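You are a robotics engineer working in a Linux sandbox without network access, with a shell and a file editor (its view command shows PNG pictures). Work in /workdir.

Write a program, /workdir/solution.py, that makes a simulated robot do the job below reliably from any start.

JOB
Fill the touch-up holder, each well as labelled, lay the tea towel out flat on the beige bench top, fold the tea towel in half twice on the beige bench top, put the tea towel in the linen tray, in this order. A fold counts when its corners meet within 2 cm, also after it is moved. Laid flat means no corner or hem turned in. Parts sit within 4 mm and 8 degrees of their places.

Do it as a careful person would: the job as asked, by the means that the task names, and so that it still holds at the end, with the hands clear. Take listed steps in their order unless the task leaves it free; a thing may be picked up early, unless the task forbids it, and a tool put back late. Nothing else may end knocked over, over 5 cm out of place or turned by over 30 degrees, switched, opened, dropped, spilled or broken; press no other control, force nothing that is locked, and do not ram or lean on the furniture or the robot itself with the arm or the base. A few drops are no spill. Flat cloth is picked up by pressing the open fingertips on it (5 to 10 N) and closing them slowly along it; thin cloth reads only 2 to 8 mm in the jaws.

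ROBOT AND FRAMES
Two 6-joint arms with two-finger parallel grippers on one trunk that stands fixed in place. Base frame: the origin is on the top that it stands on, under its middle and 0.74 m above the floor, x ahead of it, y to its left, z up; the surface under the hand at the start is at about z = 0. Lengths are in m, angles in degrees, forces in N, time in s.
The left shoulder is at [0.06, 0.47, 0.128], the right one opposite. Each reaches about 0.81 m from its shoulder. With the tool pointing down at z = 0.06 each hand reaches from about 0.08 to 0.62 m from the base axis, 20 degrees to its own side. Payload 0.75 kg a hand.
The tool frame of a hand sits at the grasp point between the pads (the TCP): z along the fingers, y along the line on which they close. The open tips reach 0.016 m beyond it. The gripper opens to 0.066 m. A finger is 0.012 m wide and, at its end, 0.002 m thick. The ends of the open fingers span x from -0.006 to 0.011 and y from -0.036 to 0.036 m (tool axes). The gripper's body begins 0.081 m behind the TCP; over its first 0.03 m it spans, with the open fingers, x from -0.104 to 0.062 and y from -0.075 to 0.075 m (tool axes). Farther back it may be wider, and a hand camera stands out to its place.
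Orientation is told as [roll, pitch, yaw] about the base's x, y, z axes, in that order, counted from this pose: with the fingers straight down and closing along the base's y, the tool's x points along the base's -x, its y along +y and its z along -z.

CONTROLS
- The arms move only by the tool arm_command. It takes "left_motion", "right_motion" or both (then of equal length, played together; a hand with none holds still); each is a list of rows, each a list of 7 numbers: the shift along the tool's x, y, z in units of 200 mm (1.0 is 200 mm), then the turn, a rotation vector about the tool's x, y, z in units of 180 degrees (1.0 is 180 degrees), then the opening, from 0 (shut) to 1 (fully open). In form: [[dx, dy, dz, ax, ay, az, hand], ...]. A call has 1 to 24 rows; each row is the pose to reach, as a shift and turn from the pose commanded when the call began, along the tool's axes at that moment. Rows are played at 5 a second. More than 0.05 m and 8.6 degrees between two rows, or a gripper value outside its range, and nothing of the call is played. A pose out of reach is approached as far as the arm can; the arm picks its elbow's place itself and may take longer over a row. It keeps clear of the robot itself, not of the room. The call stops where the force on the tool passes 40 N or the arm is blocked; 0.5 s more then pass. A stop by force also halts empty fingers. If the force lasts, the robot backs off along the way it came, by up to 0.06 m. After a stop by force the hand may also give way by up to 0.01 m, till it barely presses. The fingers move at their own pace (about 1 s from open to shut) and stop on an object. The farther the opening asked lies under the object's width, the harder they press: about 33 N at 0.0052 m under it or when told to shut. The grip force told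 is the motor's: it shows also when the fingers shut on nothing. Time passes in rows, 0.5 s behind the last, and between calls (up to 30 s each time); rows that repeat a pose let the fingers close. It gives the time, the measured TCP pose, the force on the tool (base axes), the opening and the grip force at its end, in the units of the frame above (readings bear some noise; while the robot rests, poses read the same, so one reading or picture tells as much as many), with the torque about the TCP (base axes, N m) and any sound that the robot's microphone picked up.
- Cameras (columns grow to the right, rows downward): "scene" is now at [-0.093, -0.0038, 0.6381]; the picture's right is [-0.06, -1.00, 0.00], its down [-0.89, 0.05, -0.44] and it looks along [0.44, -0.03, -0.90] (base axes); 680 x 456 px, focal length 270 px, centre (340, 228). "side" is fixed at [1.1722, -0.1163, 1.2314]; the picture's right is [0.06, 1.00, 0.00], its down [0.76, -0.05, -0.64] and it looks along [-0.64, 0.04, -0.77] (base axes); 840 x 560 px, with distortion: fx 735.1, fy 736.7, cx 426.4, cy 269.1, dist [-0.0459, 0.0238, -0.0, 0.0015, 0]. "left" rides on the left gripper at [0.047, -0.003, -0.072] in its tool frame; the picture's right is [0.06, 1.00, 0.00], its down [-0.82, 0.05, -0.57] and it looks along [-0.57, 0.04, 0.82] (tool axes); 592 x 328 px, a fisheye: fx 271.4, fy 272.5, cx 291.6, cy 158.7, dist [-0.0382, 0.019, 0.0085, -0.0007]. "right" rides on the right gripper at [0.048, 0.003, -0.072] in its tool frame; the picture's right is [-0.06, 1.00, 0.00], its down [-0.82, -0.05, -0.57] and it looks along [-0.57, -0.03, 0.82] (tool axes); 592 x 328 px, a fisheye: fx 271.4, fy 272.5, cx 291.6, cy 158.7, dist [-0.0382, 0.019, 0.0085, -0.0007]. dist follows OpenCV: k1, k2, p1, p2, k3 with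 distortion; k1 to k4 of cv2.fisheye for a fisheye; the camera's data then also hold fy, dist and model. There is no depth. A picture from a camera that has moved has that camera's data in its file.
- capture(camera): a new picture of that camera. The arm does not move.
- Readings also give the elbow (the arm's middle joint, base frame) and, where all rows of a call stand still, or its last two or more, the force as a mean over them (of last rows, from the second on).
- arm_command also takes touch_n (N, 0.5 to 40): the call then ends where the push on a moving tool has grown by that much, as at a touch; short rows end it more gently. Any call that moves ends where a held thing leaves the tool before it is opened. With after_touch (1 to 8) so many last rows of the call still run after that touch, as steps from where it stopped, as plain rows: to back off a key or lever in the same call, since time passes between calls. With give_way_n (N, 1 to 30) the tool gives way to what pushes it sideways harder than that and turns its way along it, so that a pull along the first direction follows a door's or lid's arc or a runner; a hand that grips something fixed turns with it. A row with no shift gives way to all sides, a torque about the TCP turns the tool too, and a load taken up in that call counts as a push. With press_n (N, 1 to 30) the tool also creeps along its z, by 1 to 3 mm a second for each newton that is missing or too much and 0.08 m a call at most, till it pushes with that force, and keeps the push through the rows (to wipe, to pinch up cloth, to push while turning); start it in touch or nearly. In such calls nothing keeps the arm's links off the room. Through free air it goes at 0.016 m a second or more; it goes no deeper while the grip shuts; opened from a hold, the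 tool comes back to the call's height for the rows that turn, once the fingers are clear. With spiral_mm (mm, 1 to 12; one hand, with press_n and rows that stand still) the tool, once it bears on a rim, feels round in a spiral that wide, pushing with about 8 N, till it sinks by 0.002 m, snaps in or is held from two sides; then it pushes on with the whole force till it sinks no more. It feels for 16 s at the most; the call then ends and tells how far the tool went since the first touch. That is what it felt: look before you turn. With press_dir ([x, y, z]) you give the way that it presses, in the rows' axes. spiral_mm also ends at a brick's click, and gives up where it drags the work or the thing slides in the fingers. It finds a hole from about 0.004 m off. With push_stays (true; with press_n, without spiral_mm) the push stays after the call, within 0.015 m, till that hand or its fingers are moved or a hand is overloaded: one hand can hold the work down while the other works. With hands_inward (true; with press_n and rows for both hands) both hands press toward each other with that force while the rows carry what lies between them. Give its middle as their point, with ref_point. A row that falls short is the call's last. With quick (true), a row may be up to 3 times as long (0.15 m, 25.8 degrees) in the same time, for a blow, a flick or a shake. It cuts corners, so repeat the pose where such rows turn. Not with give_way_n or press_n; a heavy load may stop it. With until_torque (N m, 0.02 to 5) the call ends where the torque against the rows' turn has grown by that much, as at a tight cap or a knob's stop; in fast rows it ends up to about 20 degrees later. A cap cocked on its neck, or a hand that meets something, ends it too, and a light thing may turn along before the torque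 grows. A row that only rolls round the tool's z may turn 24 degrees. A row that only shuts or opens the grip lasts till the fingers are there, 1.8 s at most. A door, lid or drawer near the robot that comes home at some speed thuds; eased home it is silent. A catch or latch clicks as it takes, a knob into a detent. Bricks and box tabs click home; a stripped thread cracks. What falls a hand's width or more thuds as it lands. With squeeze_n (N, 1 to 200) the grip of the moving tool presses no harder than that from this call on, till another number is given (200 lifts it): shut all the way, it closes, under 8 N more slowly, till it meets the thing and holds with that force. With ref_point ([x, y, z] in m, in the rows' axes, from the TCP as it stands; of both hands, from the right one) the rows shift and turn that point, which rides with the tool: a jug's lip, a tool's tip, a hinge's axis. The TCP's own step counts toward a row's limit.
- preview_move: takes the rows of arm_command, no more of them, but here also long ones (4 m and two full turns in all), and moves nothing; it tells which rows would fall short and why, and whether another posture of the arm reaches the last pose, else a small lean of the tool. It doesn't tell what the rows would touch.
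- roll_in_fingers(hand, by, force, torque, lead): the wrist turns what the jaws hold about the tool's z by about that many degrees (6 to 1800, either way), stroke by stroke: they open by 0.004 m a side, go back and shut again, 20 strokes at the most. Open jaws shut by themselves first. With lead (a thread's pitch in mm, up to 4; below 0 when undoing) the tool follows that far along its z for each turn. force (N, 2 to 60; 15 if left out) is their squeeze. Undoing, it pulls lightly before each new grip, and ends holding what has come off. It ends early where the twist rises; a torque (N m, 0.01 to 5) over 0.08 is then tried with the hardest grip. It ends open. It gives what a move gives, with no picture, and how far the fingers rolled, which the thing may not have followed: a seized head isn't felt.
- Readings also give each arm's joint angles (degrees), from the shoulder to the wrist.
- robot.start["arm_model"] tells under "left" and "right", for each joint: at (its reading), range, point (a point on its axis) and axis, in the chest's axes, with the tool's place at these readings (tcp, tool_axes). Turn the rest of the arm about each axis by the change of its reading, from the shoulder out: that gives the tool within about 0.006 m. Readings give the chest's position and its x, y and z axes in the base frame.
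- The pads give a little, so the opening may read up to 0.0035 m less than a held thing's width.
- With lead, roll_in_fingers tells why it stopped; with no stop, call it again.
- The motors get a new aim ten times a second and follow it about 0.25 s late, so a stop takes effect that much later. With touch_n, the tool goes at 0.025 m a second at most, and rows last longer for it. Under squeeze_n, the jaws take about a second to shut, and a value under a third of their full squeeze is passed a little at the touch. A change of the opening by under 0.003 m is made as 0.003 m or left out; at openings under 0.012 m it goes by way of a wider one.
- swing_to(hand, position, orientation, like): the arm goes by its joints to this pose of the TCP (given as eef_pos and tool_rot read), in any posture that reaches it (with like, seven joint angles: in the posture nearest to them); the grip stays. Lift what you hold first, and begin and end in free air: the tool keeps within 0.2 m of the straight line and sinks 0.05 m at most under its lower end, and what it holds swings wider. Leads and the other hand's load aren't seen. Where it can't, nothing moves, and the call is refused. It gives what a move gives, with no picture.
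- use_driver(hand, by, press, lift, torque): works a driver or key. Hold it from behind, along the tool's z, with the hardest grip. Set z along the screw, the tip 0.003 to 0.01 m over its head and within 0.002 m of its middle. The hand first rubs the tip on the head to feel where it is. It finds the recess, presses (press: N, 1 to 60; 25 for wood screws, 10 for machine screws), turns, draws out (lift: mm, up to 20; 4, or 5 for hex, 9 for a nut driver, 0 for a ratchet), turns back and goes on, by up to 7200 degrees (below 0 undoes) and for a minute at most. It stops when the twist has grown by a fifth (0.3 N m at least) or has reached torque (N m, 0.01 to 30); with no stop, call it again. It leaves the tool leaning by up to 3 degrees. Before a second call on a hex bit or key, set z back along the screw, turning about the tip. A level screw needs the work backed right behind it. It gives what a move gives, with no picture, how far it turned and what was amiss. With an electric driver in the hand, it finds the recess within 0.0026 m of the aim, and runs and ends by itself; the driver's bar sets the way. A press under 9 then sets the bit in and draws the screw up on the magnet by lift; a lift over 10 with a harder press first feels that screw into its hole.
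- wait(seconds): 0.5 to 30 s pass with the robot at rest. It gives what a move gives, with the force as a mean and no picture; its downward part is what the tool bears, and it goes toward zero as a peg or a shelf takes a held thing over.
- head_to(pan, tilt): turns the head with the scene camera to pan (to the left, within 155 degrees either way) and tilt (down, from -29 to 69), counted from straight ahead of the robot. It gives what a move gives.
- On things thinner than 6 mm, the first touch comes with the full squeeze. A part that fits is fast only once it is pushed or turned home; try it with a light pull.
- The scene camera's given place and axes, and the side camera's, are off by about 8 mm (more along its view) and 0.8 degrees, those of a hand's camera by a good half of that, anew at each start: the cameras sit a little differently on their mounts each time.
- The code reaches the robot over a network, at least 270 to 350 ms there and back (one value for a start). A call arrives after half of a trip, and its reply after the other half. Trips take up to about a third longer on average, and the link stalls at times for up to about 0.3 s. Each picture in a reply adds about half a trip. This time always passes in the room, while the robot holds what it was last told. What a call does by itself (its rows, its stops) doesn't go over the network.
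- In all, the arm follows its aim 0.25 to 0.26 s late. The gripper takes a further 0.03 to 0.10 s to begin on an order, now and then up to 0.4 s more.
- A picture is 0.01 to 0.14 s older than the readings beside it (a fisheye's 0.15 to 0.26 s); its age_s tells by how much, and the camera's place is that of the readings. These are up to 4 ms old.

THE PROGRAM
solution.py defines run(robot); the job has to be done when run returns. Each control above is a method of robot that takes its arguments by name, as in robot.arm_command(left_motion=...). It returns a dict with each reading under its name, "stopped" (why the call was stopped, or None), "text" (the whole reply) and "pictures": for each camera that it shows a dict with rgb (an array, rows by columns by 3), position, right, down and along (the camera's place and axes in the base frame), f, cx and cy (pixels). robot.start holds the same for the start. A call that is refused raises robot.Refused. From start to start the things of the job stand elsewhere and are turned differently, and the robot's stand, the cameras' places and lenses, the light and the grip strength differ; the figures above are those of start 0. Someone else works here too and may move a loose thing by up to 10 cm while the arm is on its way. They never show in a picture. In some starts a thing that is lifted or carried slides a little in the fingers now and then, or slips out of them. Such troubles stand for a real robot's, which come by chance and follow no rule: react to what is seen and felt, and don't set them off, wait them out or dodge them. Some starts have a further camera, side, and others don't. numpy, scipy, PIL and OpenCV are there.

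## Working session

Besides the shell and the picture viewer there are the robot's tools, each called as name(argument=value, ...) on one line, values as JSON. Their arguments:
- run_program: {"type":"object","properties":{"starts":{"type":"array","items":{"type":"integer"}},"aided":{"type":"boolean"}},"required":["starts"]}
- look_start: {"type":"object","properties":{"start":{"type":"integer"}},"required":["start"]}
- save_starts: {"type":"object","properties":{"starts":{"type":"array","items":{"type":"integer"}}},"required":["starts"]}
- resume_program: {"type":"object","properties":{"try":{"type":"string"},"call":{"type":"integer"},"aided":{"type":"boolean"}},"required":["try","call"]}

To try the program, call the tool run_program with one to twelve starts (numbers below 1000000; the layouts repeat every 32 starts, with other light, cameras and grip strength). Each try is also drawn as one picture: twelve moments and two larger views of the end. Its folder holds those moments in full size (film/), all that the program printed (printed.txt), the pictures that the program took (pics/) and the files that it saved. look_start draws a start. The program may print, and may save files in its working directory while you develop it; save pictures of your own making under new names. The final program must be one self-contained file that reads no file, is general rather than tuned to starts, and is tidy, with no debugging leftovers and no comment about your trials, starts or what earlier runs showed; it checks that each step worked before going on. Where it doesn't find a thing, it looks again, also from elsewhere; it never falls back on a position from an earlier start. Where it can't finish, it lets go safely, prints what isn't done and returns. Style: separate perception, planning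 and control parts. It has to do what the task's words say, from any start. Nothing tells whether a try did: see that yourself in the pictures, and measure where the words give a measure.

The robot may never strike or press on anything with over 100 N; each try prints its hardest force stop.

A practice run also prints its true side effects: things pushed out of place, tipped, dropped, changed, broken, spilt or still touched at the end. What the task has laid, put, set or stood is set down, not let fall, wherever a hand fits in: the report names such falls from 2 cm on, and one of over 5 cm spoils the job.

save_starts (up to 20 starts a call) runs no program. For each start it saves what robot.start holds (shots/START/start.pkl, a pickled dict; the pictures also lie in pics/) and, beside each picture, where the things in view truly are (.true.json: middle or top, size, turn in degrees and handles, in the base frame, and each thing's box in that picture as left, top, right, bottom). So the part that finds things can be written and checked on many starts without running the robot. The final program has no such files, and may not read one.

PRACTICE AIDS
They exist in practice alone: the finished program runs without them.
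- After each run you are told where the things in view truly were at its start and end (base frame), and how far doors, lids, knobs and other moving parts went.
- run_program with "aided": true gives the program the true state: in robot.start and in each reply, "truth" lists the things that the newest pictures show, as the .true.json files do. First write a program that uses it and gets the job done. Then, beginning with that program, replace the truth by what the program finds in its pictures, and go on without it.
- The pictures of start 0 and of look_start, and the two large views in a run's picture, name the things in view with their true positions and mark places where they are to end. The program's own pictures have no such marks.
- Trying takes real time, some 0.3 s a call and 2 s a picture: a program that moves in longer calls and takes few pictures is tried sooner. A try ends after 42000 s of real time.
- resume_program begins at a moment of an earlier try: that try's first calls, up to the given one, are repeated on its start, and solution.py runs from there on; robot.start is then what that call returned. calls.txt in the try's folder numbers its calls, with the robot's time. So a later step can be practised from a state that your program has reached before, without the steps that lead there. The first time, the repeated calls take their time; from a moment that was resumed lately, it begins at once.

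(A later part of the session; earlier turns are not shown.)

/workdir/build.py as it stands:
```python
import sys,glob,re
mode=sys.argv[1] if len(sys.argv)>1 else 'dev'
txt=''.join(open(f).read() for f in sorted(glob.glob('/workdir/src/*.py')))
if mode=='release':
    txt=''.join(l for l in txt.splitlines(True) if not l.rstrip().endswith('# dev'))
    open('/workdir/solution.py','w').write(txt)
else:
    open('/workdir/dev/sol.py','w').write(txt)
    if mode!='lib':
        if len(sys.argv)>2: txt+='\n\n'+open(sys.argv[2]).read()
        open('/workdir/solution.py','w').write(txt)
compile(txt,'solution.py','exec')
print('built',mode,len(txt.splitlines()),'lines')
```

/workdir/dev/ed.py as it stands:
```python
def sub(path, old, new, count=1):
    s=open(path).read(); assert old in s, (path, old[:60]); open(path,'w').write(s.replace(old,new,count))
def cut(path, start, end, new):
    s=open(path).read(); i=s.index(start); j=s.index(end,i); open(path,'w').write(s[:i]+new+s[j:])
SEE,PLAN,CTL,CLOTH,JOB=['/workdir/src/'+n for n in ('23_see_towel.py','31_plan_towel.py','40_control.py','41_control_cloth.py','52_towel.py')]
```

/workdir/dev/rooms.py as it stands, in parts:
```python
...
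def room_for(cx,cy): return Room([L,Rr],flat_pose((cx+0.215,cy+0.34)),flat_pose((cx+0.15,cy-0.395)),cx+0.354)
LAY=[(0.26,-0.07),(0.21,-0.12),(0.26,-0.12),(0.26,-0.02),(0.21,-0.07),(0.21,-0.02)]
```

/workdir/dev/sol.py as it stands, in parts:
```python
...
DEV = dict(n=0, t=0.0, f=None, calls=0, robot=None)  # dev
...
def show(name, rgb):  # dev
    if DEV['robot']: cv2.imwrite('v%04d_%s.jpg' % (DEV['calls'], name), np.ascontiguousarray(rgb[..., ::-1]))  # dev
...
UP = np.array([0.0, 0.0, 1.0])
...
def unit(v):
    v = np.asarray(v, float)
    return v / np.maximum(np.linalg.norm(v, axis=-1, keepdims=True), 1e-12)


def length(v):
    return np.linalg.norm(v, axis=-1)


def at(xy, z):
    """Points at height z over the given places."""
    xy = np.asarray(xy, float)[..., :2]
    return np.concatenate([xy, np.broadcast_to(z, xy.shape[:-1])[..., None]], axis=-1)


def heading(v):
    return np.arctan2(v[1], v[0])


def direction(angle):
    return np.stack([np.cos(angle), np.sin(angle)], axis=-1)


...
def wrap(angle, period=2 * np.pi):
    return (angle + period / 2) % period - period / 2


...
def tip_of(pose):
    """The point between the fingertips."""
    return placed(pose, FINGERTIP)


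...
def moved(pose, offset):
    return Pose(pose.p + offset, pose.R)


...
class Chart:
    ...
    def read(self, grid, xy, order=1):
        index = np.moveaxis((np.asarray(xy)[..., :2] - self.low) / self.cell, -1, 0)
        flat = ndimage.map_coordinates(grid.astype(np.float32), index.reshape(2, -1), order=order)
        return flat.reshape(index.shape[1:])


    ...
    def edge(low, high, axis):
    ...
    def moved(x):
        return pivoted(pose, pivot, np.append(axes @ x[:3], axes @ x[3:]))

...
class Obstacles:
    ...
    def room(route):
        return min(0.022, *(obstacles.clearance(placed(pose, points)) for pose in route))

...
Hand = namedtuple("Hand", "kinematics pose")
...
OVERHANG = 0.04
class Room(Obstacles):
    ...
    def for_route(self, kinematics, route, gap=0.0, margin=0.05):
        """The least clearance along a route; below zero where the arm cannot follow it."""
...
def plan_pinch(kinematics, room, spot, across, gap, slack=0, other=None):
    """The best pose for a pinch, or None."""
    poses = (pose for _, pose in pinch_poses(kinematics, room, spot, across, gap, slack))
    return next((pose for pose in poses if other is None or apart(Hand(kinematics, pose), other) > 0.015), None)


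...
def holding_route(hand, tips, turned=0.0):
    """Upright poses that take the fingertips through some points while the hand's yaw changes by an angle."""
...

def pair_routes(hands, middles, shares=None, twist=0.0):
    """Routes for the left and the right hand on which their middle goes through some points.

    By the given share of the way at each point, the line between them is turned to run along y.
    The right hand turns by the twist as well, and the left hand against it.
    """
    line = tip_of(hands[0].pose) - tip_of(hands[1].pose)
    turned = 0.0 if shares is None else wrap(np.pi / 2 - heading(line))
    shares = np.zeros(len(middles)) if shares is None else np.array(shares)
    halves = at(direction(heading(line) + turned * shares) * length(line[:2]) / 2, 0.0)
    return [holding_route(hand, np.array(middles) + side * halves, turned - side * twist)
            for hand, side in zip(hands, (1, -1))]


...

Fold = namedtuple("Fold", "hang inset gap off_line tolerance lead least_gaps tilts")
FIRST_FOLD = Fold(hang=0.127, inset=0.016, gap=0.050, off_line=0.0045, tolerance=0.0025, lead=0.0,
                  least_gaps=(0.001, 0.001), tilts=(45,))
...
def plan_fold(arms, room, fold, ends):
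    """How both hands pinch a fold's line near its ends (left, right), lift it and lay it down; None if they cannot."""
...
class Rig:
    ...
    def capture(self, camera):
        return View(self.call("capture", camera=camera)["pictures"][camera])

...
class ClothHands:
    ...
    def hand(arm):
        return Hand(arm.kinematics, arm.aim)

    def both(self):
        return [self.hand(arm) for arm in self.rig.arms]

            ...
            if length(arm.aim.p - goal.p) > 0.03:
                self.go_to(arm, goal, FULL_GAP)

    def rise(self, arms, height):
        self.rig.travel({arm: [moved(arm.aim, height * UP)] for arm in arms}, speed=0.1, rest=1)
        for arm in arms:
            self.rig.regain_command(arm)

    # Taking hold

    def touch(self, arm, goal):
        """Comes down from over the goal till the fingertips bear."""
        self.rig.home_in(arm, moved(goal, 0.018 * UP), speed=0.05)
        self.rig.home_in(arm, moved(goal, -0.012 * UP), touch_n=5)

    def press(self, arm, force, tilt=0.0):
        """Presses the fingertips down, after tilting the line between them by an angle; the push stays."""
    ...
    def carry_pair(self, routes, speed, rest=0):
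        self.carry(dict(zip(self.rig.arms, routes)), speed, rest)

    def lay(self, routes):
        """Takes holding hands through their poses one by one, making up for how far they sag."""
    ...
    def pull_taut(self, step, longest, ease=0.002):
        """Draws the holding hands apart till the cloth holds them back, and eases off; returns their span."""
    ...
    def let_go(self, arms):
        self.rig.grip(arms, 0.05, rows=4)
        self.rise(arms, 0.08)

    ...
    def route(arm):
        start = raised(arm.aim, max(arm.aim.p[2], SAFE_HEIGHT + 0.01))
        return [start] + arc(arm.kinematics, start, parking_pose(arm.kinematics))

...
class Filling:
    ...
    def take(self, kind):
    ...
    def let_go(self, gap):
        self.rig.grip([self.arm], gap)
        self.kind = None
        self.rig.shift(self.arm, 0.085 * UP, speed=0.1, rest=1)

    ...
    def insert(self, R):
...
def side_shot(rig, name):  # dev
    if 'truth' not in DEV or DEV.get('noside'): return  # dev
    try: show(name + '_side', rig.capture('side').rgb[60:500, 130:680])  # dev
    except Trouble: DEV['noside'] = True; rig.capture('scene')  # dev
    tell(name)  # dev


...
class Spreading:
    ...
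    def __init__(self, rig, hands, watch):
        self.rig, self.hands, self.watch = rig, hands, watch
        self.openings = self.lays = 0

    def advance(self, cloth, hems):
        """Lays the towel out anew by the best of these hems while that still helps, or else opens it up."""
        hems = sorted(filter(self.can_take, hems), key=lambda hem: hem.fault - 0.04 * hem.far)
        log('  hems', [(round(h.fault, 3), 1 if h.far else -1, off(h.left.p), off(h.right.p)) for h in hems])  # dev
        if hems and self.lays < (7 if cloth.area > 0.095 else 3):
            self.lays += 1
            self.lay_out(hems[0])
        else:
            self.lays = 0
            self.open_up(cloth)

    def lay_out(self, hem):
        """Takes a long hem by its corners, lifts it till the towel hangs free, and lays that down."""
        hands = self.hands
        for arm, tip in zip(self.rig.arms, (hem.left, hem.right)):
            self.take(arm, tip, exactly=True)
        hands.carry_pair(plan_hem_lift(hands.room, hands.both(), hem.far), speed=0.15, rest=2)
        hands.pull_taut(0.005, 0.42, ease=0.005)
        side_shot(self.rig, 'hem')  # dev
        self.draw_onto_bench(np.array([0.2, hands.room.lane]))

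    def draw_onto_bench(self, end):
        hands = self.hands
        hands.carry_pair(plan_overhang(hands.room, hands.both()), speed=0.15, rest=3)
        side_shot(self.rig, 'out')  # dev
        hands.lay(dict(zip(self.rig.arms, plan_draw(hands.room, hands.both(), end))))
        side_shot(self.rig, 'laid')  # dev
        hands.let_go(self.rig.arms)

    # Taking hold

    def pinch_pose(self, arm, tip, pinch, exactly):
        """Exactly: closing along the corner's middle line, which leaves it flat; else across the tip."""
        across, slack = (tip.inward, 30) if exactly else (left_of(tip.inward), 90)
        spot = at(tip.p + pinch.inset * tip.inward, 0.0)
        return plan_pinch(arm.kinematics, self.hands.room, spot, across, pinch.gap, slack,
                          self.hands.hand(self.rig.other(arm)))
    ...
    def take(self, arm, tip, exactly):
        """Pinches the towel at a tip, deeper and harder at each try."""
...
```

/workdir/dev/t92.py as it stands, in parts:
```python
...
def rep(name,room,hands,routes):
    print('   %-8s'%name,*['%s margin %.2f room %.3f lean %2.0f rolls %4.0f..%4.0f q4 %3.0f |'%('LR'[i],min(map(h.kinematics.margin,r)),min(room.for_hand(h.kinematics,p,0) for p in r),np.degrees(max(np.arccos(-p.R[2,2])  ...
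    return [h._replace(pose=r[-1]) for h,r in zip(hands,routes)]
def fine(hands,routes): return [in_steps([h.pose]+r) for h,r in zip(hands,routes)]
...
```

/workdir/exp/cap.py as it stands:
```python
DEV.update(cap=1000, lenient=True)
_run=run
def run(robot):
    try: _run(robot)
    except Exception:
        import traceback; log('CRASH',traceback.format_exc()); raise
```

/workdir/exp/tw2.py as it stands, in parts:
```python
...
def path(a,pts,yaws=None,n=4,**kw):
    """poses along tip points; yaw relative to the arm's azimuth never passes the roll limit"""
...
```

```bash
cd /workdir && python3 - <<'EOF'
import sys; sys.path.insert(0,'dev')
from ed import *
s=open(PLAN).read()
i=s.index('def pair_routes'); j=s.index('Fold = namedtuple')
s=s[:i]+'''def pair_routes(hands, middles, shares=None):
    """Routes for the left and the right hand on which their middle goes through some points.

    By the given share of the way at each point, the line between them is turned to run along y.
    """
    line = tip_of(hands[0].pose) - tip_of(hands[1].pose)
    turned = 0.0 if shares is None else wrap(np.pi / 2 - heading(line))
    shares = np.zeros(len(middles)) if shares is None else np.array(shares)
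    halves = at(direction(heading(line) + turned * shares) * length(line[:2]) / 2, 0.0)
    return [holding_route(hand, np.array(middles) + side * halves, turned) for hand, side in zip(hands, (1, -1))]


def plan_hem_lift(room, hands, far):
    """Routes that raise a held hem till the towel hangs free: a far hem close to the robot, a near one far from it."""
    middle = (tip_of(hands[0].pose) + tip_of(hands[1].pose))[:2] / 2
    shares, heights = np.array([0.15, 0.4, 0.8, 1.0]), np.array([0.08, 0.17, 0.28, 0.335])
    options = [pair_routes(hands, at(middle + shares[:, None] * ([x, room.lane] - middle), heights), [0.1, 0.4, 0.9, 1])
               for x in ((0.125, 0.145, 0.17) if far else (0.4,))]
    return next((routes for routes in options if pair_clearance(room, hands, routes) > 0.02), options[-1])


def pair_clearance(room, hands, routes):
    return min(room.for_route(hand.kinematics, route[-2:]) for hand, route in zip(hands, routes))


def plan_lay_away(room, hands):
    """Poses for two hands that lay the hanging towel out away from the robot.

    They sink slowly at first, so that its lower corners slide on the bench and are not turned under.
    """
    first = np.mean([tip_of(hand.pose)[0] for hand in hands])
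    course = [(first, 0.262), (0.26, 0.2), (0.36, 0.145), (0.43, 0.09), (0.48, 0.052), (0.5, 0.038)]
    return [route[2::3] for route in pair_routes(hands, [(x, room.lane, z) for x, z in course])]


def plan_overhang(room, hands):
    """Routes that take the hanging towel out beyond the bench's far edge."""
    return pair_routes(hands, [(room.far_edge + OVERHANG, room.lane, 0.335)])


def plan_draw(room, hands, end):
    """Poses for two hands that let the towel down beyond the far edge and draw it back over that edge.

    The edge combs it flat. They stop short of the right arm's foot.
    """
    options = []
    for shift in np.arange(5)[:, None] * [0.015, 0.01]:
        last = end + shift
        middles = [(room.far_edge + OVERHANG, room.lane, 0.2), (room.far_edge + OVERHANG, room.lane, 0.1),
                   (room.far_edge - 0.06, room.lane, 0.075), (0.38, room.lane, 0.07), at(last + [0.06, 0], 0.055),
                   at(last, 0.038)]
        routes = [route[2::3] for route in pair_routes(hands, middles)]
        options.append((min(pair_clearance(room, hands, routes), 0.014) - 0.02 * shift[0], routes))
    return max(options, key=lambda option: option[0])[1]


'''+s[j:]
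open(PLAN,'w').write(s)
sub(JOB,'''        hems = sorted(filter(self.can_take, hems), key=lambda hem: hem.fault - 0.04 * hem.far)''','''        hems = sorted(filter(self.can_take, hems), key=lambda hem: hem.fault + 0.015 * (hem.far == self.took_far))''')
sub(JOB,"        self.openings = self.lays = 0\n","        self.openings = self.lays = 0\n        self.took_far = False\n")
sub(JOB,"self.lays < (7 if cloth.area > 0.095 else 3)","self.lays < (6 if cloth.area > 0.095 else 3)")
s=open(JOB).read()
i=s.index('    def lay_out'); j=s.index('    # Taking hold')
s=s[:i]+'''    def lay_out(self, hem):
        """Takes a long hem by its corners, lifts it till the towel hangs free, and lays that down the same side up."""
        hands, self.took_far = self.hands, hem.far
        for arm, tip in zip(self.rig.arms, (hem.left, hem.right)):
            self.take(arm, tip, exactly=True)
        hands.carry_pair(plan_hem_lift(hands.room, hands.both(), hem.far), speed=0.15, rest=2)
        hands.pull_taut(0.005, 0.42, ease=0.005)
        side_shot(self.rig, 'hem')  # dev
        if hem.far:
            self.lay_down(plan_lay_away(hands.room, hands.both()))
        else:
            self.draw_onto_bench(np.array([0.2, hands.room.lane]))

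    def draw_onto_bench(self, end):
        hands = self.hands
        hands.carry_pair(plan_overhang(hands.room, hands.both()), speed=0.15, rest=3)
        self.lay_down(plan_draw(hands.room, hands.both(), end))

    def lay_down(self, routes):
        self.hands.lay(dict(zip(self.rig.arms, routes)))
        side_shot(self.rig, 'laid')  # dev
        for arm in self.rig.arms * bool(DEV.get('close')): show('held_' + arm.side, self.rig.capture(arm.side).rgb)  # dev
        self.hands.let_go(self.rig.arms)

'''+s[j:]
open(JOB,'w').write(s)
EOF
sed -i 's/DEV.update(cap=1000, lenient=True)/DEV.update(cap=1000, lenient=True, close=True)/' exp/cap.py; python3 build.py dev exp/cap.py; cat dev/t92.py | head -40; cat dev/rooms.py
```

```text
built dev 3178 lines
from rooms import *
def rep(name,room,hands,routes):
    print('   %-8s'%name,*['%s margin %.2f room %.3f lean %2.0f rolls %4.0f..%4.0f q4 %3.0f |'%('LR'[i],min(map(h.kinematics.margin,r)),min(room.for_hand(h.kinematics,p,0) for p in r),np.degrees(max(np.arccos(-p.R[2,2]) for p in r)),np.degrees(min(h.kinematics.inverse(p)[5] for p in r)),np.degrees(max(h.kinematics.inverse(p)[5] for p in r)),np.degrees(min(h.kinematics.inverse(p)[4] for p in r))) for i,(h,r) in enumerate(zip(hands,routes))])
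    return [h._replace(pose=r[-1]) for h,r in zip(hands,routes)]
def fine(hands,routes): return [in_steps([h.pose]+r) for h,r in zip(hands,routes)]
for cx,cy in LAY[:4]:
    room=room_for(cx,cy); print(cx,cy,room.lane)
    hands=[Hand(k,plan_pinch(k,room,at(np.array([0.44,room.lane+s*0.19]),0),unit(np.array([-1,-s])),0.05,30)) for k,s in ((L,1),(Rr,-1))]
    hands=[h._replace(pose=moved(h.pose,0.03*UP)) for h in hands]
    hands=rep('lift',room,hands,plan_hem_lift(room,hands,True))
    hands=[h._replace(pose=moved(h.pose,[0,s*0.01,0])) for h,s in zip(hands,(1,-1))]
    hands=rep('over',room,hands,plan_overhang(room,hands))
    hands=rep('draw',room,hands,fine(hands,plan_draw(room,hands,np.array([0.2,room.lane]))))
    hands=[Hand(k,reaching(k,np.array([0.33,room.lane+s*0.22,0.37]),pointing_down(-s*np.pi/2,0.3))) for k,s in ((L,1),(Rr,-1))]
    hands=rep('d over',room,hands,plan_overhang(room,hands))
    hands=rep('d draw',room,hands,fine(hands,plan_draw(room,hands,np.array([0.19,room.lane+0.04]))))
from util import *
L,Rr=Kinematics('left'),Kinematics('right')
def room_for(cx,cy): return Room([L,Rr],flat_pose((cx+0.215,cy+0.34)),flat_pose((cx+0.15,cy-0.395)),cx+0.354)
LAY=[(0.26,-0.07),(0.21,-0.12),(0.26,-0.12),(0.26,-0.02),(0.21,-0.07),(0.21,-0.02)]
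```

```bash
cd /workdir/dev && python3 - <<'EOF'
exec(open('t92.py').read().split('for cx,cy')[0])
for cx,cy in LAY[:4]:
  room=room_for(cx,cy); print(cx,cy,room.lane)
  for far in (True,False):
    hands=[Hand(k,plan_pinch(k,room,at(np.array([0.44 if far else 0.26,room.lane+s*0.19]),0),unit(np.array([-1 if far else 1,-s])),0.05,30)) for k,s in ((L,1),(Rr,-1))]
    hands=[h._replace(pose=moved(h.pose,0.03*UP)) for h in hands]
    hands=rep('lift',room,hands,plan_hem_lift(room,hands,far))
    if far: hands=rep('away',room,hands,fine(hands,plan_lay_away(room,hands)))
    else:
        hands=rep('over',room,hands,plan_overhang(room,hands))
        hands=rep('draw',room,hands,fine(hands,plan_draw(room,hands,np.array([0.2,room.lane]))))
  for x in (0.38,0.32): print('  fold at',x,plan_fold([L,Rr],room,FIRST_FOLD,np.array([[x,room.lane+0.215],[x,room.lane-0.215]])) is not None)
EOF
```

```text
0.26 -0.07 -0.08825000000000001
   lift     L margin 0.15 room 0.041 lean  0 rolls  -35..  -2 q4  77 | R margin 0.20 room 0.062 lean  0 rolls  -14..  26 q4  64 |
   away     L margin 0.18 room 0.052 lean  0 rolls  -31..   5 q4  85 | R margin 0.32 room 0.058 lean  0 rolls  -21..  22 q4  70 |
   lift     L margin 0.18 room 0.098 lean 21 rolls   74..  87 q4  64 | R margin 0.17 room 0.060 lean  2 rolls   74..  87 q4  56 |
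   over     L margin 0.14 room 0.233 lean 62 rolls   92.. 103 q4  48 | R margin 0.13 room 0.310 lean 46 rolls   62..  70 q4  67 |
   draw     L margin 0.16 room 0.048 lean 58 rolls   65.. 101 q4  49 | R margin 0.22 room 0.059 lean 42 rolls   64..  98 q4  53 |
[0 0]    fold plan 54 45 [ 0.2191 -0.0883] [array([  0., -90.]), array([ 0., 90.])] room [0.037, 0.059] [0.014, 0.016] margin [0.25, 0.24]
  fold at 0.38 True
[0 0]    fold plan 54 45 [ 0.2191 -0.0883] [array([  0., -90.]), array([ 0., 90.])] room [0.037, 0.059] [0.027, 0.016] margin [0.25, 0.24]
  fold at 0.32 True
0.21 -0.12 -0.13824999999999998
   lift     L margin 0.16 room 0.024 lean  5 rolls  -36..  -5 q4  85 | R margin 0.16 room 0.062 lean  0 rolls  -21..  20 q4  62 |
   away     L margin 0.14 room 0.022 lean  9 rolls  -33..   1 q4  81 | R margin 0.27 room 0.058 lean  0 rolls  -27..  16 q4  67 |
   lift     L margin 0.14 room 0.065 lean 28 rolls   71..  84 q4  69 | R margin 0.16 room 0.060 lean  0 rolls   67..  78 q4  55 |
   over     L margin 0.21 room 0.238 lean 60 rolls   88..  97 q4  48 | R margin 0.14 room 0.311 lean 33 rolls   59..  64 q4  87 |
   draw     L margin 0.14 room 0.045 lean 55 rolls   63..  95 q4  51 | R margin 0.14 room 0.045 lean 28 rolls   61..  89 q4  54 |
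[0 0]    fold plan 54 45 [ 0.2441 -0.1382] [array([  0., -90.]), array([15., 90.])] room [0.036, 0.059] [0.014, 0.011] margin [0.28, 0.44]
  fold at 0.38 True
[0 0]    fold plan 54 45 [ 0.2441 -0.1382] [array([  0., -90.]), array([15., 90.])] room [0.036, 0.059] [0.015, 0.011] margin [0.29, 0.44]
  fold at 0.32 True
0.26 -0.12 -0.13824999999999998
   lift     L margin 0.16 room 0.024 lean  5 rolls  -36..  -5 q4  85 | R margin 0.16 room 0.062 lean  0 rolls  -21..  20 q4  62 |
   away     L margin 0.14 room 0.022 lean  9 rolls  -33..   1 q4  81 | R margin 0.27 room 0.058 lean  0 rolls  -27..  16 q4  67 |
   lift     L margin 0.14 room 0.098 lean 28 rolls   71..  84 q4  69 | R margin 0.16 room 0.060 lean  0 rolls   67..  78 q4  55 |
   over     L margin 0.17 room 0.213 lean 70 rolls   89..  99 q4  35 | R margin 0.15 room 0.310 lean 43 rolls   58..  64 q4  73 |
   draw     L margin 0.14 room 0.043 lean 66 rolls   63..  97 q4  37 | R margin 0.21 room 0.045 lean 38 rolls   59..  89 q4  54 |
[0 0]    fold plan 66 45 [ 0.2441 -0.1382] [array([  0., -90.]), array([15., 90.])] room [0.037, 0.059] [0.014, 0.011] margin [0.19, 0.28]
  fold at 0.38 True
[0 0]    fold plan 54 45 [ 0.2441 -0.1382] [array([ 10., -90.]), array([15., 90.])] room [0.023, 0.059] [0.023, 0.011] margin [0.12, 0.44]
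  fold at 0.32 True
0.26 -0.02 -0.03825000000000001
   lift     L margin 0.21 room 0.041 lean  0 rolls  -33..   2 q4  72 | R margin 0.22 room 0.062 lean  0 rolls   -9..  29 q4  66 |
   away     L margin 0.35 room 0.052 lean  0 rolls  -30..   9 q4  79 | R margin 0.35 room 0.058 lean  0 rolls  -16..  26 q4  73 |
   lift     L margin 0.16 room 0.098 lean 12 rolls   78..  91 q4  61 | R margin 0.15 room 0.062 lean  3 rolls  -99.. -85 q4  57 |
   over     L margin 0.14 room 0.241 lean 57 rolls   96.. 106 q4  53 | R margin 0.15 room 0.306 lean 48 rolls -112..-104 q4  66 |
   draw     L margin 0.16 room 0.048 lean 52 rolls   68.. 105 q4  55 | R margin 0.19 room 0.060 lean 44 rolls -111.. -74 q4  54 |
[0 0]    fold plan 54 45 [ 0.21   -0.0383] [array([  0., -90.]), array([ 0., 90.])] room [0.037, 0.059] [0.014, 0.027] margin [0.46, 0.34]
  fold at 0.38 True
[0 0]    fold plan 54 45 [ 0.21   -0.0383] [array([  0., -90.]), array([ 0., 90.])] room [0.037, 0.059] [0.027, 0.027] margin [0.46, 0.34]
  fold at 0.32 True<string>:3: RuntimeWarning: invalid value encountered in arccos
```

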